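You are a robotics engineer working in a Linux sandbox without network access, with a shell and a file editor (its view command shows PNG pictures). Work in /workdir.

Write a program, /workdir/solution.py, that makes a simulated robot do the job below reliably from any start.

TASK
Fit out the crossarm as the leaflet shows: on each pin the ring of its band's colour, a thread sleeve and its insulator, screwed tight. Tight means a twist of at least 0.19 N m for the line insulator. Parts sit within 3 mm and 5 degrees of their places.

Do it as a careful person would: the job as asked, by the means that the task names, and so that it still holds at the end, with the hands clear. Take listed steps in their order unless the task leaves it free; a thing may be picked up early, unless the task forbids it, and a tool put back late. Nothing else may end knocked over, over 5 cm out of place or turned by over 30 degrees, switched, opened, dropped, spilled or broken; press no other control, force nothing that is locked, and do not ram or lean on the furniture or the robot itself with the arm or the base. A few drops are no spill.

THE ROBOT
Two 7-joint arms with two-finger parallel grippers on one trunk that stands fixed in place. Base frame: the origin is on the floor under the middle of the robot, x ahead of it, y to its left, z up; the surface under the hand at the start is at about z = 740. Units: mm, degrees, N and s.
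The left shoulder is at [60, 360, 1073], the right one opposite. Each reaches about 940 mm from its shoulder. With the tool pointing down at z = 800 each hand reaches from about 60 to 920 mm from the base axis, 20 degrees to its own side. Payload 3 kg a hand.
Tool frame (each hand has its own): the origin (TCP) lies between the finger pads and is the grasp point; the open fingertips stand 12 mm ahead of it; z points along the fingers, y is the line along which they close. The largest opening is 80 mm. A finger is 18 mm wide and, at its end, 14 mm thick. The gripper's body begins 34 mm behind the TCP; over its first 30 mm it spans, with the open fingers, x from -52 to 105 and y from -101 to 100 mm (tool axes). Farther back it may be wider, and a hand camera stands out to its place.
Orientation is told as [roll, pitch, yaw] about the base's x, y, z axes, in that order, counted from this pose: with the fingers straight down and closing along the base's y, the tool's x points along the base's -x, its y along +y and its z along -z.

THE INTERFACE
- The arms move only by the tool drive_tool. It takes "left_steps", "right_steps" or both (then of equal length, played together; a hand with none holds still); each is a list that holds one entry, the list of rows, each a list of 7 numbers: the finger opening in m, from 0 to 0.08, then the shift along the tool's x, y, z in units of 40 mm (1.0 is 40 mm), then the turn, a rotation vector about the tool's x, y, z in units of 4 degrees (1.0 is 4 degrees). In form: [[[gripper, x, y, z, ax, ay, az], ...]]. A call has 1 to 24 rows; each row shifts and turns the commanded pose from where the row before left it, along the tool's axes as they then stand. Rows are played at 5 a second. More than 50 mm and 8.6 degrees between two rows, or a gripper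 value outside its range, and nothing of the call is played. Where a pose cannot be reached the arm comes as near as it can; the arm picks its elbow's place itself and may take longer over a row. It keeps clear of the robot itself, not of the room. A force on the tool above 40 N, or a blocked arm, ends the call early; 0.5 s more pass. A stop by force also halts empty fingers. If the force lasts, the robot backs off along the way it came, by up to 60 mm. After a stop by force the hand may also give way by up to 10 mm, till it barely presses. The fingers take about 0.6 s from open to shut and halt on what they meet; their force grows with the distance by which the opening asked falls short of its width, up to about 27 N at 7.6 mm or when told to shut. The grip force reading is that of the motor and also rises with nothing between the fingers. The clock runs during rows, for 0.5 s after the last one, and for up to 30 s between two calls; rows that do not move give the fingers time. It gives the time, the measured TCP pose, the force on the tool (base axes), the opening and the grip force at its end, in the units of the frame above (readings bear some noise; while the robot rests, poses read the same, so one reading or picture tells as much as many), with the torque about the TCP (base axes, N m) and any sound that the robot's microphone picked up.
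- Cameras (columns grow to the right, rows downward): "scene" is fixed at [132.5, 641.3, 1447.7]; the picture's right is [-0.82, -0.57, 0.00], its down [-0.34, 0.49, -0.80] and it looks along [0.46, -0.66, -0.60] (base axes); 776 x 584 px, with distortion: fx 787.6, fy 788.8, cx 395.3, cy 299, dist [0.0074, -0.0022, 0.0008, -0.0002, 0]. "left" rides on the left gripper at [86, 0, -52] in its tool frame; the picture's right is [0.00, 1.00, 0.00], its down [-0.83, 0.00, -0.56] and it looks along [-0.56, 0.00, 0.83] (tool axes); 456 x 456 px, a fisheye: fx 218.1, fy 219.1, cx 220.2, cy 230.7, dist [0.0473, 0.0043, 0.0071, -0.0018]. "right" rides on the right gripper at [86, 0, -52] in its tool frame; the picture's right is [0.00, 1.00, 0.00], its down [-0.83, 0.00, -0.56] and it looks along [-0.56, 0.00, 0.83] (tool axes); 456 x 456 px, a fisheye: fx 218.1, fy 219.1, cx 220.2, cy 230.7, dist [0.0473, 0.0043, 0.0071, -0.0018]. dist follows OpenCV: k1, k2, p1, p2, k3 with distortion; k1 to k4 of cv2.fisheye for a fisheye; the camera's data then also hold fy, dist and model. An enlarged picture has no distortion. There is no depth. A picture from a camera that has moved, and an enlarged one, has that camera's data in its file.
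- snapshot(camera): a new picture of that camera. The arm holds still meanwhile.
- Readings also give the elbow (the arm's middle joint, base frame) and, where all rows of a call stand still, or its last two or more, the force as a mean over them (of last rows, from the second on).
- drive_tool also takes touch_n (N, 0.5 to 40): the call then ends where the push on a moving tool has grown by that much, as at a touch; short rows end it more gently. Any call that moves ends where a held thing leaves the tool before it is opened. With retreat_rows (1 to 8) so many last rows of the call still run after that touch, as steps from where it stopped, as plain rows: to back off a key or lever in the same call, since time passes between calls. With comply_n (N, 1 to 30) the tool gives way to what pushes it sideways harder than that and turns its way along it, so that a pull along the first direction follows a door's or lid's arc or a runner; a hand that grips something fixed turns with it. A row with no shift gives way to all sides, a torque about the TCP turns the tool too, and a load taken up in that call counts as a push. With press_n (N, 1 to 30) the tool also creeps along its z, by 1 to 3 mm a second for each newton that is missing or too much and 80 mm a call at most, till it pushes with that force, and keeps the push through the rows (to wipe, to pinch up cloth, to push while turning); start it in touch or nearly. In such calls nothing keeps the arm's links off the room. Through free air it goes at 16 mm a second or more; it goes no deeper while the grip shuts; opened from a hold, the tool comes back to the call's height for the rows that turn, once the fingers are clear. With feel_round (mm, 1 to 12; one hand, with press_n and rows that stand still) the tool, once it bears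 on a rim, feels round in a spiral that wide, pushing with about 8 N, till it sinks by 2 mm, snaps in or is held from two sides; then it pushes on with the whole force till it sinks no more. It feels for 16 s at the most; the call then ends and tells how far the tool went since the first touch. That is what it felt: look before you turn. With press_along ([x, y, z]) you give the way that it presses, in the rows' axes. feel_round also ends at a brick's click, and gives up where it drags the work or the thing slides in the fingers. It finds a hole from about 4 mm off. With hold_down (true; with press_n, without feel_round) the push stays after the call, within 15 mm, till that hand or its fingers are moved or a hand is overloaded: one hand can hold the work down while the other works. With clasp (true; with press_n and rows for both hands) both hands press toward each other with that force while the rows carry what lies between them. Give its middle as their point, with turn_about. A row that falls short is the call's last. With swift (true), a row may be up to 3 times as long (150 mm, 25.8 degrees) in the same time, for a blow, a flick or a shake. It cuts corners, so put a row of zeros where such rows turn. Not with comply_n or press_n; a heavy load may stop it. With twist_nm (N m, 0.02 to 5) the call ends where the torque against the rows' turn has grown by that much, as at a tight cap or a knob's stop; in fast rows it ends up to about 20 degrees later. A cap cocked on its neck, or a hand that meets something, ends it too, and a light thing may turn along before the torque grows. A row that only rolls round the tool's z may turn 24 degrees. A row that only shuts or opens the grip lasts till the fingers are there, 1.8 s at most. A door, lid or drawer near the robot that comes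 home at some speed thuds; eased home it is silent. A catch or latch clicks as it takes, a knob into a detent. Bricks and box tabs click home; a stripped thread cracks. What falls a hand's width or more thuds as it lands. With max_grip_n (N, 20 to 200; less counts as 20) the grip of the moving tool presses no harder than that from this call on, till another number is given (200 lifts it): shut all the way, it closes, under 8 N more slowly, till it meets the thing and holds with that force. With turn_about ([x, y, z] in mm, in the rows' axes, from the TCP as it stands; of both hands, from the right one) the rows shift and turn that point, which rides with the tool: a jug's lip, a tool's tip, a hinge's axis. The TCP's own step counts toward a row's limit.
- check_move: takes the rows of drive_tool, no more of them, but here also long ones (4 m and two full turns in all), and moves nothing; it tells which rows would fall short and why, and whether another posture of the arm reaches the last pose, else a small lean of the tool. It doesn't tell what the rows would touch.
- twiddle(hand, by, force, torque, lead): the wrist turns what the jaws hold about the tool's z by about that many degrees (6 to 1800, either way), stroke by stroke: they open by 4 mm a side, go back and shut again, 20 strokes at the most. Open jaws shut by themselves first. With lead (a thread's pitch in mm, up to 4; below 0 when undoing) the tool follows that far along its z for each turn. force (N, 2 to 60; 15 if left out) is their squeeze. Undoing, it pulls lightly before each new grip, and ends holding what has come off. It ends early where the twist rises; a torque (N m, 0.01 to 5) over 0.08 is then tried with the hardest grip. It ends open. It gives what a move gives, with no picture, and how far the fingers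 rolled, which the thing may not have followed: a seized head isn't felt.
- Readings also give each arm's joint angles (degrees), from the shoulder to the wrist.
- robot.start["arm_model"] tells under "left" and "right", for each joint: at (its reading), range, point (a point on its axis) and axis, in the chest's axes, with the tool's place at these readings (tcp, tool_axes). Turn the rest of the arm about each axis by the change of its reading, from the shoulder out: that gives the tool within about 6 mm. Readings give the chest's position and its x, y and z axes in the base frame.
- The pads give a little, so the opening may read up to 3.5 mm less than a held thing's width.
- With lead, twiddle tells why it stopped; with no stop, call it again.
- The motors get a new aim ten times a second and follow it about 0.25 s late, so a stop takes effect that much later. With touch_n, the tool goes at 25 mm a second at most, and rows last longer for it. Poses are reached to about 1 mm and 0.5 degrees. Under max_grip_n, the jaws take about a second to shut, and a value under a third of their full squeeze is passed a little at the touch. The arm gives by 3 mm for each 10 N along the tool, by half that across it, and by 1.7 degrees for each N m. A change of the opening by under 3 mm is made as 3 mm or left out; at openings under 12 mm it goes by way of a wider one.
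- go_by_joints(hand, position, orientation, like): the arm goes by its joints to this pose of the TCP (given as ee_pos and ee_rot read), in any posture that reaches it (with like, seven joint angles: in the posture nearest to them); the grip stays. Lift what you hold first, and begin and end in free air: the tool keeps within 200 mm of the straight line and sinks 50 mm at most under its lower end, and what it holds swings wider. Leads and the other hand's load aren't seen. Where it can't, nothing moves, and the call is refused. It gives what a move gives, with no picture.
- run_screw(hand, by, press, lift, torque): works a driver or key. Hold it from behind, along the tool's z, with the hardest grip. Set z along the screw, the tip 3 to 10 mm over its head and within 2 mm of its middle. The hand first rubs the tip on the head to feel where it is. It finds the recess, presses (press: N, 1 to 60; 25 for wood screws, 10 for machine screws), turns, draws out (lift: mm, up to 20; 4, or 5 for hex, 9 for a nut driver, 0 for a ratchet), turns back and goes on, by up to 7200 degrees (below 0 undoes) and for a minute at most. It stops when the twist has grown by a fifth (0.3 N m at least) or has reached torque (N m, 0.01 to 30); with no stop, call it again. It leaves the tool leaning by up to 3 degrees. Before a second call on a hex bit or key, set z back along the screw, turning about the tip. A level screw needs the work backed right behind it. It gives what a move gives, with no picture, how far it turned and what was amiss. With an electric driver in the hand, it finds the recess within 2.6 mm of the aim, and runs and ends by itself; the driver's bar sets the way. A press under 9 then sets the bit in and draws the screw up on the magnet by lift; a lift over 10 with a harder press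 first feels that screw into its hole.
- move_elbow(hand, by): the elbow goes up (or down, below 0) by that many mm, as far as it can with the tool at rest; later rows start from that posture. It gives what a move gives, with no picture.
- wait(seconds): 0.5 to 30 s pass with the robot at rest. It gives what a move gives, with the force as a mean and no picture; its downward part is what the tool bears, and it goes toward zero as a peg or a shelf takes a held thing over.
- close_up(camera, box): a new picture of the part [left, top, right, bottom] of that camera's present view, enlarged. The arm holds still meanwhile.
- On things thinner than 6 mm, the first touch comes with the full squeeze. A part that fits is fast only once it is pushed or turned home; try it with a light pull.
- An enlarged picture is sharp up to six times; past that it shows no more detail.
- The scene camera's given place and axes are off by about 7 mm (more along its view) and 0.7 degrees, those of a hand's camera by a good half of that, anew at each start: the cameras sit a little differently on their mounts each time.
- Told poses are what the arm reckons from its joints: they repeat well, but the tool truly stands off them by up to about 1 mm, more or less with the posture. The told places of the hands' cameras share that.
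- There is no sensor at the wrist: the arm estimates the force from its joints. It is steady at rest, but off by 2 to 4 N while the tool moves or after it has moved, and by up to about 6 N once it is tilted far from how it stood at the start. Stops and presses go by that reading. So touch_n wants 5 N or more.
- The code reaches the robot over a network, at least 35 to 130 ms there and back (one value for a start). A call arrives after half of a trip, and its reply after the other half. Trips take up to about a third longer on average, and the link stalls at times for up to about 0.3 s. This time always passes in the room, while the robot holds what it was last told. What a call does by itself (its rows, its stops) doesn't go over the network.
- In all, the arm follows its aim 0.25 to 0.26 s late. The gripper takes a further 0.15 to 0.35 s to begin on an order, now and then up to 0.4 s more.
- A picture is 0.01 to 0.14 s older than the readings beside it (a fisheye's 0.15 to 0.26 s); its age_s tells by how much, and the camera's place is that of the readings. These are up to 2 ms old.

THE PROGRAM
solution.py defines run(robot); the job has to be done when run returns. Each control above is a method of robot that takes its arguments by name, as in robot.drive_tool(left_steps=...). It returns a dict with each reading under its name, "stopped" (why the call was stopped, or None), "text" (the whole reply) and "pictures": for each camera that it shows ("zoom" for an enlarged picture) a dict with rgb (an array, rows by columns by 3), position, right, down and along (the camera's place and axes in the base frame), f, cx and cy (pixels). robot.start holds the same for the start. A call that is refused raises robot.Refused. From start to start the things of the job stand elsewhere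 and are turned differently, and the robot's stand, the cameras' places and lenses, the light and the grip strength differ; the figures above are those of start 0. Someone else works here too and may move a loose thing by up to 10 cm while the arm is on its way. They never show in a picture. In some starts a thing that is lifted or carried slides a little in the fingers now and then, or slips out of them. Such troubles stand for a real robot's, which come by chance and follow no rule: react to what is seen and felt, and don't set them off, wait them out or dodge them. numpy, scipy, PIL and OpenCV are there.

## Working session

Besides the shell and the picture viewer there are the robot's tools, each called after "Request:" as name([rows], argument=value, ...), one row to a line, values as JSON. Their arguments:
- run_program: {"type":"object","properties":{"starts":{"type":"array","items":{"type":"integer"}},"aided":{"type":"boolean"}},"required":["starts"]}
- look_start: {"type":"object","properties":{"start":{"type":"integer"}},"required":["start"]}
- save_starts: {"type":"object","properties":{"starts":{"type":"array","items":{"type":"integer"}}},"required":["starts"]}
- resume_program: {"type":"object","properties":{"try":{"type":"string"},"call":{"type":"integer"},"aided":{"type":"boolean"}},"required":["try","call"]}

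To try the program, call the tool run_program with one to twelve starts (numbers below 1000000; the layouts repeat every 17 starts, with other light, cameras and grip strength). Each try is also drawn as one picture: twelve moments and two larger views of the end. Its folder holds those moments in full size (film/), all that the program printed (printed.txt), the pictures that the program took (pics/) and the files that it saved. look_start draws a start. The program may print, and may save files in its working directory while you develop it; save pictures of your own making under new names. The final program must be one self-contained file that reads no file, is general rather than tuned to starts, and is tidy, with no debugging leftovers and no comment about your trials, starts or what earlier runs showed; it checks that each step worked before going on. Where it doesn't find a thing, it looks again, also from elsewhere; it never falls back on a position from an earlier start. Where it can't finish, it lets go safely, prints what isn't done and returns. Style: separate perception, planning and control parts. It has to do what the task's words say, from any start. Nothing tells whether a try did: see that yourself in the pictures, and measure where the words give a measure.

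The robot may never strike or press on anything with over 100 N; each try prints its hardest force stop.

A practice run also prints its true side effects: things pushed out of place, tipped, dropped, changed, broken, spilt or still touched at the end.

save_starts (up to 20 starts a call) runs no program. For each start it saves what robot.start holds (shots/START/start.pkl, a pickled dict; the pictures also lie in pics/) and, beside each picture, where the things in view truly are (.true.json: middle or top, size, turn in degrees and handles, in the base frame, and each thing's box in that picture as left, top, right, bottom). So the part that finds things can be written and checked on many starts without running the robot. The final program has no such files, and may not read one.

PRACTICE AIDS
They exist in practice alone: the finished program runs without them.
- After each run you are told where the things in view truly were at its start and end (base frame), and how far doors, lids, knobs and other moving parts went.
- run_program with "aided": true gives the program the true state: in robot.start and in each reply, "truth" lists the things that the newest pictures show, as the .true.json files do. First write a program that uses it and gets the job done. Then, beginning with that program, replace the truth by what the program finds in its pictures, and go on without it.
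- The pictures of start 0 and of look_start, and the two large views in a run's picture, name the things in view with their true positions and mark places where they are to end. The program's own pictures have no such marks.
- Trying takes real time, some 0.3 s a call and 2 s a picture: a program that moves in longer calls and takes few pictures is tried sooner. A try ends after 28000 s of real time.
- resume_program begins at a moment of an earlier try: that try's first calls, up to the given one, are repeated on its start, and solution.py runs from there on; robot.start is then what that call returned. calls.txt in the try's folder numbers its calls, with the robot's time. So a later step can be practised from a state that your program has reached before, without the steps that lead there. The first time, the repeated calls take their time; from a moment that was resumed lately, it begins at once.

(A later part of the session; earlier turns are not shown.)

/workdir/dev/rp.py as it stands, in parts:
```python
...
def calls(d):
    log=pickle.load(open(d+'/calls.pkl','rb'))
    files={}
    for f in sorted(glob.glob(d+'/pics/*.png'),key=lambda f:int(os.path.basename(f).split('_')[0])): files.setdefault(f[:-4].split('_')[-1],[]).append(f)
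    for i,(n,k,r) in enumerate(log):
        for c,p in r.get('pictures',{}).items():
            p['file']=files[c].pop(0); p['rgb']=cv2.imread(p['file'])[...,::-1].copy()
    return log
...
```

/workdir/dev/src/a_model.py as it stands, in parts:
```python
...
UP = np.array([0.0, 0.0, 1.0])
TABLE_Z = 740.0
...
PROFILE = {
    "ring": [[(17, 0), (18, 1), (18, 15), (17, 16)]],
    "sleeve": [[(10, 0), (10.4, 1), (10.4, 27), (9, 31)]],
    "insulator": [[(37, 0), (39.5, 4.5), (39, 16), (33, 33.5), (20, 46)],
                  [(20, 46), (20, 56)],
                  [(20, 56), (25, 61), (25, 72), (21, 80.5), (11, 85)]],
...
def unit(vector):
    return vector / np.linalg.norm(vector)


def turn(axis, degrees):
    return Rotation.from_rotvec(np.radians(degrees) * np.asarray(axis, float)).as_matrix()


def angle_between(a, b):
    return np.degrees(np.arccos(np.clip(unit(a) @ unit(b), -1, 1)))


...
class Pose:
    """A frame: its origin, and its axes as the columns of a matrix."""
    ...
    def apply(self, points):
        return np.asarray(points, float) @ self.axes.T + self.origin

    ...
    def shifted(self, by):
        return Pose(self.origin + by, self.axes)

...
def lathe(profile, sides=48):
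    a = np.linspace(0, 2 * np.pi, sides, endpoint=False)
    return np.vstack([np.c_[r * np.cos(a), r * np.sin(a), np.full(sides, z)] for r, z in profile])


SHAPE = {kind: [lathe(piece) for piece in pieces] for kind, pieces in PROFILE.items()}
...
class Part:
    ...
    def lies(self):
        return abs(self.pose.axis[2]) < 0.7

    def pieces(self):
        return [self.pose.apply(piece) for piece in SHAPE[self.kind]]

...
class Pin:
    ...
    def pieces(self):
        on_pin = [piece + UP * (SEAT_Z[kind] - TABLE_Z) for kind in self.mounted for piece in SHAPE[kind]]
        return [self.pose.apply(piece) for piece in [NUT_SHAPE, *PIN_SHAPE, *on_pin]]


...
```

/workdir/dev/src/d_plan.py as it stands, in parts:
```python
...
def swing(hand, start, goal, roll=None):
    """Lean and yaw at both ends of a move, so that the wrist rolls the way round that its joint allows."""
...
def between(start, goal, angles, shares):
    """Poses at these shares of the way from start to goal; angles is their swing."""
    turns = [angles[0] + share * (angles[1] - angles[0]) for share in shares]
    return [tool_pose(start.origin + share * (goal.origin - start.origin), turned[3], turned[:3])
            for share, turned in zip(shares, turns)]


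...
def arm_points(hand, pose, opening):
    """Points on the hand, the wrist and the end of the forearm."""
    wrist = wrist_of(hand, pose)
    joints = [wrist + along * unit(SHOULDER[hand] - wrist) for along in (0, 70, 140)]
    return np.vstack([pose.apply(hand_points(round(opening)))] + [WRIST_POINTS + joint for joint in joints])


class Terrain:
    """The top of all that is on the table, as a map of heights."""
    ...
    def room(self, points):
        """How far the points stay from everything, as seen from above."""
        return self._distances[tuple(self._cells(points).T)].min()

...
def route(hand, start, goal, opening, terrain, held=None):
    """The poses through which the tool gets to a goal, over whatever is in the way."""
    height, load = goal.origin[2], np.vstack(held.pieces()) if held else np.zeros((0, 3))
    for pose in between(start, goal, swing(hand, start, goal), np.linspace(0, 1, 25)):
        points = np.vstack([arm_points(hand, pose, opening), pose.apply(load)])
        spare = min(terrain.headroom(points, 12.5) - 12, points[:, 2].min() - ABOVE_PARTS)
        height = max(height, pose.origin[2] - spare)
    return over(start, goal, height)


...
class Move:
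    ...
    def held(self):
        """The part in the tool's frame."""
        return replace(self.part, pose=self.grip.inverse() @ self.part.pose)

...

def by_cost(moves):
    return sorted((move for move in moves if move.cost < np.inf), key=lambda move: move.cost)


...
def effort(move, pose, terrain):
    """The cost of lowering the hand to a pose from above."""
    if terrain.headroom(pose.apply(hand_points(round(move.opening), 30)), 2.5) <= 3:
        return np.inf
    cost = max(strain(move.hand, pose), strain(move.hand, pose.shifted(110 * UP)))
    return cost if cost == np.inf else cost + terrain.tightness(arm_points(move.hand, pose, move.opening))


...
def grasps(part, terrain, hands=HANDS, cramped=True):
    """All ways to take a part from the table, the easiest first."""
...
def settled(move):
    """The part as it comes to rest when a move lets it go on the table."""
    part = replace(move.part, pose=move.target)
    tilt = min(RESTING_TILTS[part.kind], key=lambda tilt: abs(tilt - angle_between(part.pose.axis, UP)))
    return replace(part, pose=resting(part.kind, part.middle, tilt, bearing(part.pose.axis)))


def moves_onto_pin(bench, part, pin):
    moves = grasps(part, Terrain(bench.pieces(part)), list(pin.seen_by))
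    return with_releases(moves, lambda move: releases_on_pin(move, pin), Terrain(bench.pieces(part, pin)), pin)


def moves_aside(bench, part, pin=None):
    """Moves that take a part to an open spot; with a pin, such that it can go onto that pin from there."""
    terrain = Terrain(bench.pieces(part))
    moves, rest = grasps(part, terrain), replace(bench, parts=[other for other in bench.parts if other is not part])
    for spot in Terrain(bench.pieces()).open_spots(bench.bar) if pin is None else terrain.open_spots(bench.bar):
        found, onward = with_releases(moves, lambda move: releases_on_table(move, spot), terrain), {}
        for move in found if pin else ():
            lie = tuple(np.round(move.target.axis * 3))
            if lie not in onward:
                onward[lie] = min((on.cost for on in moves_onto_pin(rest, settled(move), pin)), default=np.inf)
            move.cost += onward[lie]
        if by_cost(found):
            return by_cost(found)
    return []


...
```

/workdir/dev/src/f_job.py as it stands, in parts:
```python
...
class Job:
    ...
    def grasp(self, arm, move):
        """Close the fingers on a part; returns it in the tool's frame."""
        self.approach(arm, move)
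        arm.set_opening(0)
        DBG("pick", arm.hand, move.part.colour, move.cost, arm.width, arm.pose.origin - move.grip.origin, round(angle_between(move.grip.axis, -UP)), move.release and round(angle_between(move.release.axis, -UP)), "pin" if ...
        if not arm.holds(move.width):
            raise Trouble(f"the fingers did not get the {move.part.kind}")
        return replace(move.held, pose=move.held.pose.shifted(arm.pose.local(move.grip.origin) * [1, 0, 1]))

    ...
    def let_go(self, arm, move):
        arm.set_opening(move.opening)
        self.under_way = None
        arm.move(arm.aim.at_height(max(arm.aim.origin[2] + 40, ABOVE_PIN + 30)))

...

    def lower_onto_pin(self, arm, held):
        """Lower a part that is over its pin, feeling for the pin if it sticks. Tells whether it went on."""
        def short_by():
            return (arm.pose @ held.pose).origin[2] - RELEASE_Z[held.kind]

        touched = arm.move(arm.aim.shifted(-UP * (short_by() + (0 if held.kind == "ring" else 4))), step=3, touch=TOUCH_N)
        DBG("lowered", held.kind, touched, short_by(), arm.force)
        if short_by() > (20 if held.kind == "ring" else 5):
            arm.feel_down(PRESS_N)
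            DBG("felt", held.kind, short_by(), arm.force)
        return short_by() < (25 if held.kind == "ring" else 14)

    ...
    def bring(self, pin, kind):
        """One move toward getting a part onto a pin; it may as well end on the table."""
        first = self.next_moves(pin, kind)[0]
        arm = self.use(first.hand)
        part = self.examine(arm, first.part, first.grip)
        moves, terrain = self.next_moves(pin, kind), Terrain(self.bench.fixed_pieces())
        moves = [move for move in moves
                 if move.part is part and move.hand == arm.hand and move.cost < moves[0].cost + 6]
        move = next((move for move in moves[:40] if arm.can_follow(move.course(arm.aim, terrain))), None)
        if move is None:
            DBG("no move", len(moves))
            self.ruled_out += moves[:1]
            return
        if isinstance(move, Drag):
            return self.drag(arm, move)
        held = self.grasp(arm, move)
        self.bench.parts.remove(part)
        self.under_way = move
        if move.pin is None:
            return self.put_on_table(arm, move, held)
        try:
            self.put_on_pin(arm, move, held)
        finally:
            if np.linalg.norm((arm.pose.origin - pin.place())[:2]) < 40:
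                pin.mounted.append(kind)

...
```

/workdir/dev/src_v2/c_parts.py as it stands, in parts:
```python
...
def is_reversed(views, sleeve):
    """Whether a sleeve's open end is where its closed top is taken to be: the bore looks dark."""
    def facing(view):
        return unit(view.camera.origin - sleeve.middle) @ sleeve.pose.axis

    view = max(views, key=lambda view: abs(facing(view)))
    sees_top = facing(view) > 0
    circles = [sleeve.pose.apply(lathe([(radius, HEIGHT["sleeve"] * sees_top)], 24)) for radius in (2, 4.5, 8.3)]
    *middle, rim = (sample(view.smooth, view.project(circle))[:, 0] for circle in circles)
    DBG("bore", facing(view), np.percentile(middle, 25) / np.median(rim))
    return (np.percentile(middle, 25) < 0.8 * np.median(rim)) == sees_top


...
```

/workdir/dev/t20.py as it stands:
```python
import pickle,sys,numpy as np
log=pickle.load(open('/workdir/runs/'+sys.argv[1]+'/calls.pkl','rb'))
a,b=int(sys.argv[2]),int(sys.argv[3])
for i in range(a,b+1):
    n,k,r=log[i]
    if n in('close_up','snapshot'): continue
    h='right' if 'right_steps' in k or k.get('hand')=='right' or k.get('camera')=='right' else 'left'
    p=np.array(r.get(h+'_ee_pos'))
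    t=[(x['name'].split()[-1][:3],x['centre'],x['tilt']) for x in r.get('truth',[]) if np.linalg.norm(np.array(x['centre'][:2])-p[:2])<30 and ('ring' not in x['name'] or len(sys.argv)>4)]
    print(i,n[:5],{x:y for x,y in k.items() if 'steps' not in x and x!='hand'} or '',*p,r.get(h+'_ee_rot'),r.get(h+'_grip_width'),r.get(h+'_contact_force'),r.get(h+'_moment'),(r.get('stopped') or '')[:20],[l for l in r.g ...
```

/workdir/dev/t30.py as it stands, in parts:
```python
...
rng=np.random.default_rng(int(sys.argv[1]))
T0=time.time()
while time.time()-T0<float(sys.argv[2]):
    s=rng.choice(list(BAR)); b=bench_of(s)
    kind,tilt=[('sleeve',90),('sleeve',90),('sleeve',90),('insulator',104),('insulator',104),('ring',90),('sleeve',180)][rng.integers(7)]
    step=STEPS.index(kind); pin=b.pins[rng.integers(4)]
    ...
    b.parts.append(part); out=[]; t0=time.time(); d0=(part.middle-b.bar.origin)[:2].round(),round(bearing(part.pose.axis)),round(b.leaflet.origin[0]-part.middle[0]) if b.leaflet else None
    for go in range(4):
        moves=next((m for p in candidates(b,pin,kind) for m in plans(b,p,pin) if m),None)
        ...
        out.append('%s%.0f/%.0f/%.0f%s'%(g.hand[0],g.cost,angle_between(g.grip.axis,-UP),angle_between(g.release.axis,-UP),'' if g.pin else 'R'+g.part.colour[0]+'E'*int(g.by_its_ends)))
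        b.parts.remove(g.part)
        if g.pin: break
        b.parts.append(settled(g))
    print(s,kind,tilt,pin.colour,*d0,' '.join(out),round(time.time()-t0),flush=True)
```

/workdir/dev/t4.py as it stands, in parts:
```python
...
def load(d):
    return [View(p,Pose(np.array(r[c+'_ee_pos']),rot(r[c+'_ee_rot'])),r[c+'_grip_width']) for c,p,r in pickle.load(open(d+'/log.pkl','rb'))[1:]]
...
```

Request:
run_program(starts=[11,19,20,21], aided=true)

```text
start 11: the program ran to its end; ended at 1440 s after 625 calls; force stops 0; side effects: none; picture: runs/023_start11/film.png
truly, at the start (base frame, mm): phase ring middle [658.0, 18.0, 748.0], turned 101.0 degrees; thread sleeve middle [556.0, -187.0, 755.0], turned 113.0 degrees; phase ring middle [523.0, 67.0, 748.0], turned 101.0 degrees; thread sleeve middle [427.0, -160.0, 755.0], turned 170.0 degrees; phase ring middle [416.0, -28.0, 748.0], turned -132.0 degrees; thread sleeve middle [579.0, -387.0, 755.0], turned 46.0 degrees; phase ring middle [520.0, -110.0, 748.0], turned -52.0 degrees; thread sleeve middle [654.0, -145.0, 755.0], turned -5.0 degrees; line insulator middle [757.0, 332.0, 782.0], turned -75.0 degrees; line insulator middle [719.0, -287.0, 782.0], turned -86.0 degrees; line insulator middle [767.0, -444.0, 782.0], turned 47.0 degrees; line insulator middle [695.0, 226.0, 782.0], turned -94.0 degrees
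truly, at the end (base frame, mm): phase ring middle [620.0, 220.0, 806.0], turned -146.0 degrees; thread sleeve middle [621.0, -181.0, 867.0], turned 90.0 degrees; phase ring middle [619.0, 20.0, 806.0], turned 12.0 degrees; phase ring middle [620.0, -180.0, 806.0], turned -149.0 degrees; phase ring middle [620.0, -381.0, 806.0], turned 88.0 degrees; line insulator middle [620.0, 220.0, 866.0], turned 8.0 degrees; line insulator middle [620.0, 20.0, 866.0], turned -61.0 degrees; line insulator middle [620.0, -180.0, 866.0], turned 97.0 degrees; line insulator middle [620.0, -380.0, 866.0], turned -61.0 degrees
setback: the ring is no longer in the hand
setback: the ring is not on the pin
setback: the sleeve is no longer in the hand
setback: the sleeve is not on the pin
setback: the sleeve is no longer in the hand
setback: the sleeve is not on the pin
setback: the sleeve is no longer in the hand
setback: the sleeve is not on the pin
setback: the insulator is no longer in the hand
setback: the fingers did not get the insulator
setback: the insulator is no longer in the hand
setback: the fingers did not get the insulator
setback: the fingers did not get the insulator
setback: the brown insulator is no longer where it was
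done

start 19: the program ran to its end; ended at 1297 s after 612 calls; force stops 0; side effects: arm insulator1 broken; picture: runs/023_start19/film.png
truly, at the start (base frame, mm): phase ring middle [661.0, -56.0, 748.0], turned 98.0 degrees; thread sleeve middle [524.0, 67.0, 755.0], turned 136.0 degrees; phase ring middle [531.0, 255.0, 748.0], turned -116.0 degrees; thread sleeve middle [766.0, 120.0, 755.0], turned -22.0 degrees; phase ring middle [558.0, 4.0, 748.0], turned 48.0 degrees; thread sleeve middle [679.0, 123.0, 755.0], turned -124.0 degrees; phase ring middle [713.0, -348.0, 748.0], turned 101.0 degrees; thread sleeve middle [708.0, 67.0, 755.0], turned 99.0 degrees; line insulator middle [764.0, 382.0, 782.0], turned 63.0 degrees; line insulator middle [717.0, -200.0, 782.0], turned 174.0 degrees; line insulator middle [578.0, -383.0, 782.0], turned 73.0 degrees; line insulator middle [728.0, 224.0, 782.0], turned -102.0 degrees
truly, at the end (base frame, mm): phase ring middle [620.0, 320.0, 806.0], turned 120.0 degrees; phase ring middle [621.0, 120.0, 806.0], turned 67.0 degrees; phase ring middle [620.0, -80.0, 806.0], turned 120.0 degrees; thread sleeve middle [621.0, 320.0, 867.0], turned -32.0 degrees; phase ring middle [619.0, -280.0, 806.0], turned 26.0 degrees; line insulator middle [620.0, 120.0, 866.0], turned -160.0 degrees; line insulator middle [620.0, -80.0, 866.0], turned 101.0 degrees; line insulator middle [620.0, -280.0, 866.0], turned -128.0 degrees
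setback: the hand met something on its way to the ring
setback: the ring is no longer in the hand
setback: the ring is not on the pin
setback: the ring is no longer in the hand
setback: the ring is not on the pin
setback: the insulator is no longer in the hand
setback: the fingers did not get the insulator
setback: the brown insulator is no longer where it was
setback: no brown insulator was found that can be taken
setback: the fingers did not get the insulator
setback: no brown insulator was found that can be taken
setback: no brown insulator was found that can be taken
setback: no brown insulator was found that can be taken
setback: no brown insulator was found that can be taken
setback: no brown insulator was found that can be taken
setback: no brown insulator was found that can be taken
setback: no brown insulator was found that can be taken
not done: the insulator on the yellow pin

start 20: the program ran to its end; ended at 1412 s after 589 calls; force stops 0; side effects: none; picture: runs/023_start20/film.png
truly, at the start (base frame, mm): phase ring middle [349.0, -50.0, 748.0], turned 82.0 degrees; thread sleeve middle [653.0, -2.0, 755.0], turned 82.0 degrees; phase ring middle [525.0, 51.0, 748.0], turned -30.0 degrees; thread sleeve middle [639.0, 80.0, 755.0], turned -18.0 degrees; phase ring middle [467.0, 117.0, 748.0], turned -26.0 degrees; thread sleeve middle [417.0, -34.0, 755.0], turned -6.0 degrees; phase ring middle [472.0, -34.0, 748.0], turned 144.0 degrees; thread sleeve middle [483.0, -141.0, 755.0], turned 44.0 degrees; line insulator middle [662.0, 443.0, 782.0], turned -108.0 degrees; line insulator middle [687.0, -107.0, 782.0], turned -86.0 degrees; line insulator middle [687.0, -317.0, 782.0], turned -90.0 degrees; line insulator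 middle [695.0, 294.0, 782.0], turned 92.0 degrees
truly, at the end (base frame, mm): 
setback: the ring is no longer in the hand
setback: the ring is not on the pin
setback: the sleeve is no longer in the hand
setback: the sleeve is not on the pin
setback: the sleeve is no longer in the hand
setback: the sleeve is not on the pin
setback: the sleeve is no longer in the hand
setback: the sleeve is not on the pin
setback: the sleeve is no longer in the hand
setback: the sleeve is not on the pin
setback: the insulator is no longer in the hand
setback: the fingers did not get the insulator
done

start 21: the program ran to its end; ended at 1302 s after 555 calls; force stops 0; side effects: none; picture: runs/023_start21/film.png
truly, at the start (base frame, mm): phase ring middle [550.0, 173.0, 748.0], turned -147.0 degrees; thread sleeve middle [485.0, 146.0, 755.0], turned 34.0 degrees; phase ring middle [460.0, 299.0, 748.0], turned -108.0 degrees; thread sleeve middle [517.0, 265.0, 755.0], turned 111.0 degrees; phase ring middle [532.0, 68.0, 748.0], turned 14.0 degrees; thread sleeve middle [767.0, 288.0, 755.0], turned -77.0 degrees; phase ring middle [771.0, 138.0, 748.0], turned -3.0 degrees; thread sleeve middle [701.0, 82.0, 755.0], turned 24.0 degrees; line insulator middle [796.0, 502.0, 782.0], turned 12.0 degrees; line insulator middle [715.0, -44.0, 782.0], turned -74.0 degrees; line insulator middle [433.0, -34.0, 782.0], turned -127.0 degrees; line insulator middle [567.0, 489.0, 782.0], turned -127.0 degrees
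truly, at the end (base frame, mm): phase ring middle [620.0, 420.0, 806.0], turned -13.0 degrees; phase ring middle [620.0, 220.0, 806.0], turned -113.0 degrees; phase ring middle [620.0, 20.0, 806.0], turned -40.0 degrees; phase ring middle [619.0, -180.0, 806.0], turned 88.0 degrees; line insulator middle [620.0, 420.0, 866.0], turned -39.0 degrees; line insulator middle [620.0, 20.0, 866.0], turned -89.0 degrees; line insulator middle [620.0, 220.0, 866.0], turned -91.0 degrees; line insulator middle [620.0, -180.0, 866.0], turned -86.0 degrees
setback: the hand met something on its way to the ring
setback: the ring is no longer in the hand
setback: the ring is not on the pin
setback: the sleeve is no longer in the hand
setback: the sleeve is not on the pin
setback: the sleeve is no longer in the hand
setback: the sleeve is not on the pin
setback: the sleeve is no longer in the hand
setback: the sleeve is not on the pin
setback: the insulator is no longer in the hand
setback: the fingers did not get the insulator
setback: the insulator is no longer in the hand
setback: the fingers did not get the insulator
done
```

```bash
cd /workdir/dev && for s in 19 11; do echo == $s; grep -E "DROPPED|drag|cramped|MOVED|check|TROUBLE|felt|examine2|no move|force on|bore| aside" ../runs/023_start$s/debug.txt | grep -v "None aside" | cut -c1-170; done; python3 - <<'E'
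import pickle
log=pickle.load(open('/workdir/runs/023_start19/calls.pkl','rb'))
for i,(n,k,r) in enumerate(log):
    for l in r.get('text','').split('\n'):
        if any(w in l for w in ('sound','heard','thud','crack')): print(i,n,l)
E
```

```text
== 19
[63] TROUBLE work_on ['yellow', 'ring'] the hand met something on its way to the ring 
[74] pick left yellow 17.31 34.6 [ 0.1  -0.13 -0.29] 5 5 pin cramped T:[0.6, -0.2, 0.0]/0
[75] check 4 left hand would fall short: row 4 (row 4: joint 5 at its end (1 is at the shoulder); short by 30.0 mm and 0.0 degrees; no clear posture reaches the last pose
[81] DROPPED yellow [526.16 421.1  785.82] T:[33.8, 16.6, -28.0]/0
[82] TROUBLE work_on ['yellow', 'ring'] the ring is no longer in the hand 
[92] TROUBLE work_on ['yellow', 'ring'] the ring is not on the pin 
[108] DROPPED green [494.9  172.82 776.7 ] T:[32.1, 14.5, -23.9]/0
[109] TROUBLE work_on ['green', 'ring'] the ring is no longer in the hand 
[119] TROUBLE work_on ['green', 'ring'] the ring is not on the pin 
[199] bore 0.9 0.99
[212] felt sleeve -0.17 [ 0.6 -0.5  3.8]
[219] bore 0.9 1.0
[233] bore 0.9 1.0
[250] bore 0.91 0.99
[281] DROPPED brown [501.   231.52 818.07] T:[210.8, -8.4, -24.0]/0
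[283] TROUBLE work_on ['yellow', 'insulator'] the insulator is no longer in the hand 
[302] TROUBLE work_on ['yellow', 'insulator'] the fingers did not get the insulator 
[308] TROUBLE work_on ['yellow', 'insulator'] the brown insulator is no longer where it was 
[383] pick left white 4.55 49.0 [-0.05 -0.05 -0.1 ] 0 0 aside  T:[-0.4, -0.6, 0.5]/0
[443] TROUBLE work_on ['yellow', 'insulator'] no brown insulator was found that can be taken 
[449] examine2 [260.27 216.19 771.43] [ 0.85 -0.47 -0.24] 0.98 T:[-0.3, -0.2, 0.6]/104
[459] hold brown 0.26 [ 1.09 -0.71  5.24] 6 MOVED T:[17.2, -16.6, 13.6]/67 0
[465] felt insulator 2.44 [ 2.6 -0.5  8.8]
[478] TROUBLE work_on ['yellow', 'insulator'] the fingers did not get the insulator 
[501] TROUBLE work_on ['yellow', 'insulator'] no brown insulator was found that can be taken 
[519] TROUBLE work_on ['yellow', 'insulator'] no brown insulator was found that can be taken 
[537] TROUBLE work_on ['yellow', 'insulator'] no brown insulator was found that can be taken 
[555] TROUBLE work_on ['yellow', 'insulator'] no brown insulator was found that can be taken 
[574] TROUBLE work_on ['yellow', 'insulator'] no brown insulator was found that can be taken 
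[593] TROUBLE work_on ['yellow', 'insulator'] no brown insulator was found that can be taken 
[611] TROUBLE work_on ['yellow', 'insulator'] no brown insulator was found that can be taken 
== 11
[65] pick left yellow 19.8 35.1 [0.09 0.02 0.64] 22 22 pin cramped T:[-0.2, -0.3, 0.0]/0
[122] DROPPED blue [ 493.51 -304.24  776.07] T:[6.1, -27.1, -23.1]/0
[123] TROUBLE work_on ['blue', 'ring'] the ring is no longer in the hand 
[133] TROUBLE work_on ['blue', 'ring'] the ring is not on the pin 
[157] bore 0.9 0.98
[162] pick right orange 10.35 20.0 [ 0.48  0.41 -0.7 ] 9 10 aside cramped T:[0.3, 0.6, 0.5]/0
[175] bore 0.91 1.0
[194] bore 0.9 0.99
[207] DROPPED orange [517.15 -21.18 778.35] T:[-8.3, 16.9, -23.4]/90
[208] TROUBLE work_on ['green', 'sleeve'] the sleeve is no longer in the hand 
[219] TROUBLE work_on ['green', 'sleeve'] the sleeve is not on the pin 
[228] examine2 [515.35  -5.85 750.4 ] [-1.   -0.02  0.  ] 0.7 T:[-0.4, 0.8, 0.6]/90
[230] bore -0.62 0.77
[240] felt sleeve -0.99 [ 1.4  4.2 -2.3]
[249] bore 0.9 0.99
[260] DROPPED orange [ 494.97 -156.03  774.89] T:[-16.9, -5.2, -15.4]/90
[261] TROUBLE work_on ['red', 'sleeve'] the sleeve is no longer in the hand 
[271] TROUBLE work_on ['red', 'sleeve'] the sleeve is not on the pin 
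[280] examine2 [ 481.17 -170.81  750.4 ] [-0.3   0.95  0.  ] 0.83 T:[-0.2, 0.8, 0.6]/90
[282] bore -0.61 0.57
[303] bore 0.9 0.95
[313] DROPPED orange [ 584.54 -478.47  784.12] T:[0.3, -9.2, -25.2]/90
[314] TROUBLE work_on ['blue', 'sleeve'] the sleeve is no longer in the hand 
[326] TROUBLE work_on ['blue', 'sleeve'] the sleeve is not on the pin 
[333] examine2 [ 584.45 -482.89  750.4 ] [-0.02 -1.    0.  ] 0.84 T:[0.6, 0.9, 0.6]/90
[335] bore 0.62 0.96
[363] DROPPED brown [544.85 171.86 833.26] T:[154.6, 39.0, -39.3]/0
[364] TROUBLE work_on ['yellow', 'insulator'] the insulator is no longer in the hand 
[378] TROUBLE work_on ['yellow', 'insulator'] the fingers did not get the insulator 
[387] examine2 [456.42 -47.01 771.43] [ 0.85  0.47 -0.24] 1.0 T:[-0.4, 0.0, 0.6]/104
[461] DROPPED brown [ 493.65 -145.71  818.62] T:[-57.7, 21.7, -33.2]/104
[463] TROUBLE work_on ['red', 'insulator'] the insulator is no longer in the hand 
[477] TROUBLE work_on ['red', 'insulator'] the fingers did not get the insulator 
[486] examine2 [ 450.82 -124.19  771.43] [-0.95 -0.18 -0.24] 0.99 T:[0.2, 1.2, 0.6]/104
[495] hold brown 0.19 [ 0.92 -0.   17.07] 27 MOVED T:[21.5, -11.2, 14.7]/70 0
[499] felt insulator 7.11 [ 2.8 -2.3  6. ]
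[510] TROUBLE work_on ['red', 'insulator'] the fingers did not get the insulator 
[522] pick left white 11.04 49.7 [ 0.26  0.23 -0.6 ] 30 30 aside  T:[-0.0, -0.1, -0.5]/0
[525] hold white 0.36 [ 1.6  -0.   -1.74] 3 MOVED T:[-0.6, 1.4, 0.2]/4 0
[563] examine2 [ 789.41 -191.38  771.43] [ 0.86 -0.44 -0.24] 0.92 T:[-0.4, 0.4, -0.4]/103
[568] drag brown 0.52 0 [-48.72  11.22   0.  ] T:[-0.4, 0.4, -0.4]/103
[569] dragged [ 2.29  1.03 -2.14] [2.6 1.9 6.1] T:[23.3, -3.8, 19.6]/68
[574] TROUBLE work_on ['red', 'insulator'] the brown insulator is no longer where it was 
[581] examine2 [ 775.61 -252.73  771.43] [ 0.97 -0.03 -0.24] 0.94 T:[-0.6, -0.3, 0.6]/104
[587] pick right brown 22.94 48.9 [ 0.47  0.13 -0.3 ] 7 0 aside cramped T:[-0.6, -0.3, -0.4]/103
[599] examine2 [370.62  -0.88 771.43] [ 0.01  0.97 -0.24] 0.96 T:[-0.6, -0.1, 0.6]/104
469 drive_tool heard: crash
```

```bash
cd /workdir/dev && for s in 20 21; do echo == $s; grep -E "drag|cramped|MOVED|felt|examine2|no move|force on|bore -|bore 0.[0-7]|pick.* aside|pick.*(brown|white).*pin|hold (brown|white)|met some" ../runs/023_start$s/debug.txt | grep -v "None aside" | cut -c1-150; done; python3 t20.py 023_start19 455 470 | cut -c1-230; grep -E "pick.*(brown|white)|hold (brown|white)" ../runs/023_start11/debug.txt | grep -v "None aside" | cut -c1-150
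```

```text
== 20
[195] pick left orange 21.94 19.5 [-0.3   0.14 -0.21] 50 35 aside  T:-
[238] examine2 [370.29 120.85 750.4 ] [-0.49 -0.87  0.  ] 0.87 T:-
[240] bore -0.61 0.72
[250] felt sleeve 0.11 [-0.7 -0.6  0.5]
[294] pick right orange 21.75 19.8 [ 0.34  0.17 -0.51] 50 35 aside  T:-
[332] examine2 [ 483.44 -259.83  750.4 ] [-1.   -0.02  0.  ] 0.61 T:-
[334] bore 0.55 0.98
[355] examine2 [371.88  -1.21 750.4 ] [-0.01  1.    0.  ] 0.91 T:-
[357] bore 0.61 0.99
[357] no move 0
[362] examine2 [482.47 149.92 750.4 ] [-0.95  0.31  0.  ] 0.82 T:-
[364] bore 0.6 0.99
[383] examine2 [ 3.7196e+02 -5.6000e-01  7.5040e+02] [0. 1. 0.] 0.84 T:-
[385] bore -0.61 0.48
[412] pick left brown 2.28 49.8 [-0.51  0.16 -0.6 ] 0 0 pin  T:-
[446] examine2 [643.41 518.28 771.43] [ 0.15  0.96 -0.24] 0.99 T:-
[455] pick left brown 12.35 49.8 [ 0.17  0.24 -0.3 ] 50 54 pin  T:-
[458] hold brown 0.74 [0.  0.7 0. ] 0  T:- 0
[489] pick right brown 2.31 49.8 [0.44 0.22 0.4 ] 0 0 pin  T:-
[491] hold brown 0.63 [ 0. -0.  0.] 0  T:- 0
[523] pick right brown 2.25 49.5 [-0.1  0.3  0.5] 0 0 pin  T:-
[525] hold brown 0.66 [ 0. -0. -0.] 0  T:- 0
[551] pick left white 4.5 49.8 [-0.13 -0.42 -0.8 ] 0 0 aside  T:-
[553] hold white 0.68 [0.  0.7 0. ] 0  T:- 0
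[570] pick right white 2.24 49.8 [-0.33  0.24 -0.4 ] 0 0 pin  T:-
[572] hold white 0.43 [-0. -0. -0.] 0  T:- 0
== 21
[57] TROUBLE work_on ['yellow', 'ring'] the hand met something on its way to the ring 
[69] pick left yellow 9.49 35.3 [-0.44  0.09  0.68] 17 17 pin cramped T:[0.1, -0.2, 0.0]/0
[114] pick left blue 2.91 35.3 [-0.14 -0.11  0.3 ] 0 0 aside  T:[0.8, -0.2, 0.0]/0
[230] examine2 [565.48  87.91 750.4 ] [-0.94 -0.34  0.  ] 0.7 T:[0.5, 0.1, 0.6]/90
[232] bore 0.58 0.94
[264] examine2 [562.66 136.71 750.4 ] [-0.97 -0.24  0.  ] 0.79 T:[-0.7, 0.3, 0.6]/90
[266] bore 0.6 0.97
[317] examine2 [ 624.31 -281.62  750.4 ] [ 1.   -0.09  0.  ] 0.74 T:[-0.3, 0.6, 0.6]/90
[319] bore 0.56 0.99
[345] pick left brown 2.25 50.0 [ 0.2  -0.29 -0.6 ] 0 0 pin  T:[0.6, -0.2, 0.5]/0
[376] examine2 [699.66 532.3  771.43] [ 0.59  0.77 -0.24] 0.97 T:[0.3, 0.7, 0.6]/104
[383] pick left brown 13.24 49.7 [-0.02 -0.97  0.5 ] 20 84 pin  T:[1.3, -0.3, 0.6]/104
[386] hold brown 0.55 [-0.99  0.7  -0.1 ] 0  T:[0.8, -0.5, 0.4]/1 0
[414] pick left brown 2.24 49.7 [-0.2   0.05 -0.8 ] 0 0 pin  T:[-0.5, 0.4, 0.5]/0
[416] hold brown 0.64 [-0.  -0.7  0. ] 0  T:[0.4, -0.3, -0.3]/0 0
[441] pick right brown 2.28 49.7 [-0.68 -0.25  1.  ] 0 0 pin  T:[-0.7, 0.8, -0.5]/0
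[443] hold brown 0.65 [-0.  -0.7 -0. ] 0  T:[0.1, 1.1, 0.1]/0 0
[471] pick left white 8.93 49.3 [ 0.26  0.28 -0.5 ] 20 20 aside  T:[0.1, -0.1, 0.5]/0
[474] hold white 0.73 [-0.6  -0.   -1.28] 0  T:[-0.2, -0.5, 0.6]/0 0
[489] pick right white 2.24 49.3 [-0.22 -0.3  -0.8 ] 0 0 pin  T:[-0.1, 0.5, 0.5]/0
[524] examine2 [ 481.44 -176.53  771.43] [-0.82 -0.52 -0.24] 0.84 T:[-1.4, 0.5, 0.6]/104
[532] pick right white 13.49 49.3 [ 0.28  0.16 -1.8 ] 20 84 pin  T:[-1.4, 0.5, 0.6]/104
[535] hold white 0.58 [ 0.11 -0.    0.99] 0  T:[-0.0, 0.4, 0.6]/1 0
455 drive  281.2 205.0 764.8 [-0.3, 50.1, -29.4] 72.0 [-1.3, 1.4, 2.1] [-0.16, -0.33, 0.28]   [('ins', [260.0, 216.0, 772.0], 104)]
456 drive  281.3 205.0 764.5 [-0.3, 50.3, -29.4] 49.3 [-1.0, 1.4, 2.2] [-0.15, -0.29, 0.26]   [('ins', [260.0, 216.0, 771.0], 104)]
457 drive  621.4 320.8 968.3 [0.2, -54.0, -44.9] 49.0 [-0.5, -1.6, -0.4] [0.21, 0.33, 0.25]   [('sle', [621.0, 320.0, 867.0], 0), ('ins', [638.0, 305.0, 957.0], 67)]
458 drive  621.4 320.9 961.2 [0.2, -54.0, -44.9] 49.0 [1.4, -1.0, 0.9] [0.42, 0.44, 0.13]   [('sle', [621.0, 320.0, 867.0], 0), ('ins', [638.0, 305.0, 950.0], 67)]
460 drive  621.5 321.8 964.7 [0.4, -48.0, -45.4] 49.0 [2.0, -1.5, -0.5] [0.33, 0.43, 0.07]   [('sle', [621.0, 320.0, 867.0], 0), ('ins', [637.0, 307.0, 951.0], 61)]
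462 drive  620.5 320.7 965.0 [0.4, -48.0, -45.3] 49.0 [2.6, -1.4, -1.1] [0.23, 0.39, 0.13]   [('sle', [621.0, 320.0, 867.0], 0), ('ins', [636.0, 306.0, 951.0], 61)]
463 drive  620.7 320.5 965.1 [0.4, -48.0, -45.3] 49.0 [2.6, -1.4, -1.1] [0.25, 0.39, 0.14]   [('sle', [621.0, 320.0, 867.0], 0), ('ins', [636.0, 306.0, 951.0], 61)]
464 drive {'touch_n': 6.0} 621.2 320.0 912.5 [0.4, -48.0, -45.3] 49.0 [2.6, -0.7, 0.9] [0.35, 0.5, 0.09] stopped in row 20 (l  [('sle', [620.0, 320.0, 867.0], 0), ('ins', [637.0, 305.0, 899.0], 61)]
465 drive {'press_n': 9.0, 'press_along': [0.7431448254773942, -0.004671374936324024, 0.6691143001179826], 'feel_round': 3.5} 622.6 318.0 908.8 [0.1, -47.6, -44.6] 49.0 [2.6, -0.5, 8.8] [0.14, 0.33, -0.16]   [('sle', [619.0, 320.0
466 drive  622.7 317.9 908.9 [0.0, -47.5, -44.5] 72.0 [0.8, -0.1, 2.9] [0.06, 0.31, -0.11]   [('sle', [621.0, 320.0, 867.0], 0)]
467 drive  621.9 318.9 944.7 [0.3, -47.8, -45.2] 72.0 [1.2, -0.2, 1.3] [-0.02, 0.27, -0.01]   [('sle', [621.0, 320.0, 867.0], 0)]
468 drive  622.0 318.6 945.1 [0.5, -47.9, -45.3] 72.0 [1.0, 0.0, 1.7] [-0.04, 0.22, 0.0]   [('sle', [621.0, 320.0, 867.0], 0)]
469 drive  450.7 541.0 1099.9 [-0.2, 0.1, -0.1] 72.0 [1.6, -1.7, 0.5] [0.12, 0.1, 0.05]  ['heard: crash'] []
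470 drive  620.2 320.0 953.4 [-0.4, 0.2, -0.4] 72.0 [-0.1, 1.1, 0.8] [-0.19, 0.04, 0.18]   [('sle', [621.0, 320.0, 867.0], 0)]
[357] pick left brown 2.24 49.7 [-0.06  0.16 -0.8 ] 0 0 pin  T:[-0.1, -0.9, 0.5]/0
[392] pick left brown 13.49 49.7 [ 0.15 -0.32  0.8 ] 20 84 pin  T:[-1.4, -1.0, 0.6]/104
[395] hold brown 0.5 [ 1.1  -0.   -0.89] 0  T:[-1.2, -0.3, -1.5]/0 0
[420] pick right brown 2.26 49.1 [ 0.22  0.72 -0.2 ] 0 0 pin  T:[0.0, 0.7, 0.5]/0
[422] hold brown 0.7 [ 0.  -0.7 -0. ] 0  T:[0.7, 0.7, 0.5]/0 0
[455] pick right brown 2.25 49.9 [-0.31  0.07 -0.4 ] 0 0 pin  T:[-0.2, 0.4, 0.5]/0
[492] pick right brown 13.47 49.9 [-0.25 -0.35  0.9 ] 20 84 pin  T:[0.2, 0.2, -0.4]/103
[495] hold brown 0.19 [ 0.92 -0.   17.07] 27 MOVED T:[21.5, -11.2, 14.7]/70 0
[522] pick left white 11.04 49.7 [ 0.26  0.23 -0.6 ] 30 30 aside  T:[-0.0, -0.1, -0.5]/0
[525] hold white 0.36 [ 1.6  -0.   -1.74] 3 MOVED T:[-0.6, 1.4, 0.2]/4 0
[527] hold white 0.42 [-0.  0.  0.] 0  T:[-0.1, -1.0, -0.3]/1 0
[539] pick right white 2.24 49.9 [-0.71 -0.44 -0.4 ] 0 0 pin  T:[-0.2, 1.6, 0.5]/0
[541] hold white 0.28 [-1.  -0.7  0. ] 0  T:[1.1, 0.6, 0.1]/0 0
[587] pick right brown 22.94 48.9 [ 0.47  0.13 -0.3 ] 7 0 aside cramped T:[-0.6, -0.3, -0.4]/103
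[589] hold brown 0.71 [ 1.  -0.7 -0. ] 0  T:[-0.1, -0.9, 0.4]/104 105
[604] pick right brown 11.86 49.1 [0.35 0.11 0.3 ] 50 54 pin  T:[0.4, -0.1, -0.4]/104
[607] hold brown 0.64 [-0.59 -0.7   0.81] 0  T:[0.4, -0.4, -0.3]/0 0
```

```bash
cd /workdir/dev && python3 t20.py 023_start19 59 63 r | cut -c1-230; grep "examine y" ../runs/023_start{19,21}/debug.txt | cut -c1-150;  python3 t20.py 023_start21 54 57 r | cut -c1-230; python3 - <<'E'
import pickle
for s,a in((19,63),(21,57)):
    log=pickle.load(open('/workdir/runs/023_start%d/calls.pkl'%s,'rb'))
    for i in range(a-4,a+5): print(i,log[i][0],[t['centre'] for t in log[i][2].get('truth',[]) if 'ring' in t['name']])
E
```

```text
../runs/023_start19/debug.txt:[59] examine yellow [-0.41 -2.33  0.  ] [660.9  -55.86 748.  ] 1.0 T:[0.1, -0.1, 0.0]/0
../runs/023_start19/debug.txt:[69] examine yellow [-25.51  45.91   0.  ] [ 686.4  -101.77  748.  ] 1.0 T:[-0.4, -0.2, 0.0]/0
../runs/023_start19/debug.txt:[181] examine yellow [ 0.55 -2.05  0.  ] [563.49 440.9  748.  ] 1.0 T:[0.5, 0.1, 0.0]/0
../runs/023_start21/debug.txt:[53] examine yellow [-1.26 -0.72  0.  ] [550.09 172.83 748.  ] 1.0 T:[-0.1, 0.2, 0.0]/0
../runs/023_start21/debug.txt:[63] examine yellow [-0.05 -1.41  0.  ] [552.89 118.17 748.  ] 0.99 T:[0.1, -0.2, 0.0]/0
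59 close_up [[661.0, -56.0, 748.0], [531.0, 255.0, 748.0], [558.0, 4.0, 748.0], [713.0, -348.0, 748.0]]
60 check_move [[661.0, -56.0, 748.0], [531.0, 255.0, 748.0], [558.0, 4.0, 748.0], [713.0, -348.0, 748.0]]
61 drive_tool [[661.0, -56.0, 748.0], [531.0, 255.0, 748.0], [558.0, 4.0, 748.0], [713.0, -348.0, 748.0]]
62 drive_tool [[661.0, -56.0, 748.0], [531.0, 255.0, 748.0], [558.0, 4.0, 748.0], [713.0, -348.0, 748.0]]
63 drive_tool [[686.0, -102.0, 748.0], [531.0, 255.0, 748.0], [558.0, 4.0, 748.0], [713.0, -348.0, 748.0]]
64 drive_tool [[686.0, -102.0, 748.0], [531.0, 255.0, 748.0], [558.0, 4.0, 748.0], [713.0, -348.0, 748.0]]
65 drive_tool [[686.0, -102.0, 748.0], [531.0, 255.0, 748.0], [558.0, 4.0, 748.0], [713.0, -348.0, 748.0]]
66 snapshot [[686.0, -102.0, 748.0], [531.0, 255.0, 748.0], [558.0, 4.0, 748.0], [713.0, -348.0, 748.0]]
67 drive_tool [[686.0, -102.0, 748.0], [531.0, 255.0, 748.0], [558.0, 4.0, 748.0], [713.0, -348.0, 748.0]]
53 close_up [[550.0, 173.0, 748.0], [460.0, 299.0, 748.0], [532.0, 68.0, 748.0], [771.0, 138.0, 748.0]]
54 check_move [[550.0, 173.0, 748.0], [460.0, 299.0, 748.0], [532.0, 68.0, 748.0], [771.0, 138.0, 748.0]]
55 drive_tool [[550.0, 173.0, 748.0], [460.0, 299.0, 748.0], [532.0, 68.0, 748.0], [771.0, 138.0, 748.0]]
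56 drive_tool [[550.0, 173.0, 748.0], [460.0, 299.0, 748.0], [532.0, 68.0, 748.0], [771.0, 138.0, 748.0]]
57 drive_tool [[554.0, 118.0, 748.0], [460.0, 299.0, 748.0], [532.0, 68.0, 748.0], [771.0, 138.0, 748.0]]
58 drive_tool [[553.0, 118.0, 748.0], [460.0, 299.0, 748.0], [532.0, 68.0, 748.0], [771.0, 138.0, 748.0]]
59 drive_tool [[553.0, 118.0, 748.0], [460.0, 299.0, 748.0], [532.0, 68.0, 748.0], [771.0, 138.0, 748.0]]
60 snapshot [[553.0, 118.0, 748.0], [460.0, 299.0, 748.0], [532.0, 68.0, 748.0], [771.0, 138.0, 748.0]]
61 drive_tool [[553.0, 118.0, 748.0], [460.0, 299.0, 748.0], [532.0, 68.0, 748.0], [771.0, 138.0, 748.0]]Traceback (most recent call last):
  File "/workdir/dev/t20.py", line 9, in <module>
    t=[(x['name'].split()[-1][:3],x['centre'],x['tilt']) for x in r.get('truth',[]) if np.linalg.norm(np.array(x['centre'][:2])-p[:2])<30 and ('ring' not in x['name'] or len(sys.argv)>4)]
                                                                                                                                ~^^^^
IndexError: too many indices for array: array is 0-dimensional, but 1 were indexed
Traceback (most recent call last):
  File "/workdir/dev/t20.py", line 9, in <module>
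    t=[(x['name'].split()[-1][:3],x['centre'],x['tilt']) for x in r.get('truth',[]) if np.linalg.norm(np.array(x['centre'][:2])-p[:2])<30 and ('ring' not in x['name'] or len(sys.argv)>4)]
                                                                                                                                ~^^^^
IndexError: too many indices for array: array is 0-dimensional, but 1 were indexed
```

```bash
cd /workdir/dev && python3 - <<'E'
def rep(old,new):
    global s
    assert old in s, old
    s=s.replace(old,new)
p='src/d_plan.py'; s=open(p).read()
rep('''    """The poses through which the tool gets to a goal, over whatever is in the way."""
    height, load = goal.origin[2], np.vstack(held.pieces()) if held else np.zeros((0, 3))
    for pose in between(start, goal, swing(hand, start, goal), np.linspace(0, 1, 25)):
        points = np.vstack([arm_points(hand, pose, opening), pose.apply(load)])
''','''    """The poses through which the tool gets to a goal, over whatever is in the way. A held part may swing down."""
    height = goal.origin[2]
    for pose in between(start, goal, swing(hand, start, goal), np.linspace(0, 1, 25)):
        points = arm_points(hand, pose, opening)
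        if held:
            hanging = np.vstack(SHAPE[held.kind]) + pose.origin - np.linalg.norm(held.pose.origin) * UP
            points = np.vstack([points, hanging, pose.apply(np.vstack(held.pieces()))])
''')
rep('''def by_cost(moves):''','''class Raising(Move):
    """A way to stand a heavy part up with its foot on the table, so that it cannot swing in the fingers."""

    @cached_property
    def arc(self):
        rim = self.part.pose.apply(lathe(PROFILE[self.part.kind][0][:1]))
        pivot, axis = rim[rim[:, 2].argmin()], self.part.pose.axis
        poses = []
        for angle in np.linspace(0, angle_between(axis, UP), 7)[1:]:
            motion = Pose(pivot, turn(unit(np.cross(axis, UP)), angle)) @ Pose(-pivot)
            lowest = motion.apply(np.vstack(self.part.pieces()))[:, 2].min()
            poses.append((motion @ self.grip).shifted((TABLE_Z + 1.5 - lowest) * UP))
        return poses

    def course(self, start, terrain):
        return route(self.hand, start, self.above_part, self.opening, terrain) + [self.grip, *self.arc]


def by_cost(moves):''')
rep('''def moves_onto_pin(bench, part, pin):
    moves''','''def raisings(bench, part):
    terrain, found = Terrain(bench.pieces(part)), []
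    for grasp in grasps(part, terrain, cramped=False):
        move = Raising(grasp.hand, part, grasp.grip, grasp.opening)
        move.release = move.arc[-1]
        move.cost = grasp.cost + max(effort(move, pose, terrain) for pose in move.arc)
        if min(terrain.room(pose.apply(np.vstack(move.held.pieces()))) for pose in move.arc[1:]) > 4:
            found.append(move)
    return by_cost(found)


def direct_moves(bench, part, pin):
    """Moves that take a part onto its pin, or that stand it up if it is an insulator that lies."""
    if part.lies and part.kind == "insulator":
        return raisings(bench, part)
    moves''')
s=s.replace("moves_onto_pin(","direct_moves(")
rep("such that it can go onto that pin from there","such that it can go on toward that pin from there")
open(p,'w').write(s)
p='src/f_job.py'; s=open(p).read()
rep('''    def lower_onto_pin(self''','''    def stand_up(self, arm, move):
        arm.move(*move.arc, step=10)
        self.bench.parts.append(settled(move))
        self.let_go(arm, move)

    def lower_onto_pin(self''')
rep('''        if move.pin is None:
            return self.put_on_table''','''        if isinstance(move, Raising):
            return self.stand_up(arm, move)
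        if move.pin is None:
            return self.put_on_table''')
rep('''"pin" if move.pin else "aside", ''','''"pin" if move.pin else "raise" if isinstance(move, Raising) else "aside", ''')
open(p,'w').write(s)
p='src/c_parts.py'; s=open(p).read()
rep("< 0.8 * np.median(rim)","< 0.87 * np.median(rim)")
open(p,'w').write(s)
p='t30.py'; s=open(p).read()
rep("for go in range(4):","for go in range(6):")
rep("        b.parts.remove(g.part)\n","        if isinstance(g,Drag): out[-1]+='D'; g.part.pose=g.part.pose.shifted(g.release.origin-g.grip.origin); continue\n        if isinstance(g,Raising): out[-1]+='^'\n        b.parts.remove(g.part)\n")
rep("    print(s,kind","    n+=1\n    if len(out)>3 or 'FAIL' in out or n<5: print(s,kind")
rep("T0=time.time()","T0=time.time(); n=0")
rep("[rng.integers(7)]","[rng.integers(7) if len(sys.argv)<4 else int(sys.argv[3])]")
s+="print(n)\n"
open(p,'w').write(s)
E
sed -i "s/if n in('close_up','snapshot')/if n in('close_up','snapshot','check_move')/" t20.py
(python3 t30.py 1 200 3 > /tmp/a.txt 2>&1 & python3 t30.py 2 200 > /tmp/b.txt 2>&1; wait); cat /tmp/a.txt /tmp/b.txt
```

```text
8 insulator 104 red [178. -44.] -18 None l25/14/10Rb l12/50/54Rb^ r2/0/0 2
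5 insulator 104 green [-114.  202.] 48 None r19/0/0Rb r12/50/54Rb^ r2/0/0 1
14 insulator 104 green [-158.   56.] -90 None l14/50/54Rb^ r2/0/0 0
2 insulator 104 green [76. 70.] 100 122 l1/1/1RbD r21/0/0Rb r12/50/54Rb^ l2/0/0 2
3 insulator 104 green [140.  79.] -68 46 l0/1/1RbD l0/1/1RbD l1/0/0RbED l1/0/0RbED l1/0/0RbED l1/0/0RbED 10
16 insulator 104 yellow [ 80. 147.] 141 None l0/1/1RbD r20/0/0Rb r12/50/54Rb^ l2/0/0 3
13 insulator 104 red [ 108. -168.] -56 72 r1/1/1RbD r26/7/5Rb r12/50/54Rb^ r2/0/0 5
8 insulator 104 yellow [ 72. 108.] 152 None l1/0/0RbED l21/3/0Rb r12/50/54Rb^ l2/0/0 4
1 insulator 104 red [ -87. -116.] 75 None r1/1/1RbD r18/0/0Rb r12/50/54Rb^ r2/0/0 3
11 insulator 104 red [ 78. -91.] 118 None r1/0/0RbED r21/0/0Rb r12/50/54Rb^ r2/0/0 3
14 insulator 104 green [ 76. 400.] -77 None l1/1/1RbD l17/0/0Rb l12/50/54Rb^ l2/0/0 3
14 insulator 104 green [ -6. 400.] -48 None l1/1/1RbD l17/0/0Rb l12/50/54Rb^ l2/0/0 2
0 insulator 104 green [  97. -142.] 81 101 r1/1/1RbD l24/6/5Rb r12/50/54Rb^ r2/0/0 3
14 insulator 104 blue [ -55. -298.] 76 None r2/1/1RwD r0/0/0RwD r17/0/0Rw r12/50/54Rw^ r2/0/0 4
1 insulator 104 green [ 79. 233.] 100 None l1/1/1RbD l22/7/5Rb r12/50/54Rb^ l2/0/0 4
0 insulator 104 red [ 176. -248.] 103 22 r0/0/0RbD r19/0/0Rb r12/50/54Rb^ r2/0/0 3
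6 insulator 104 green [197. -81.] 30 None r5/0/0RbED r8/5/5RbED r13/18/18RbED r15/18/18RbED r14/18/18RbED r15/18/18RbED 9
128
1 sleeve 90 yellow [116.   0.] -144 None l12/0/90 0
9 ring 90 red [-165.   32.] 99 None r8/40/50 1
5 insulator 104 green [-182.   44.] -119 None l14/50/54Rb^ r2/0/0 0
10 sleeve 180 green [-74. -52.] 125 274 l22/50/35Ro l9/50/40 7
10 insulator 104 red [  95. -148.] 71 105 r1/1/1RbD r31/5/0Rb r12/50/54Rb^ r2/0/0 2
9 sleeve 180 red [178. -47.] -174 None r15/7/7RoD r17/6/6RoD r25/20/20RoD r18/12/12RoD r30/18/18RoD r30/18/18RoD 10
2 sleeve 180 green [85. 70.] -108 113 l1/1/1RoD l1/1/1RoD l1/1/1RoD l1/1/1RoD l1/1/1RoD l1/1/1RoD 7
82
```

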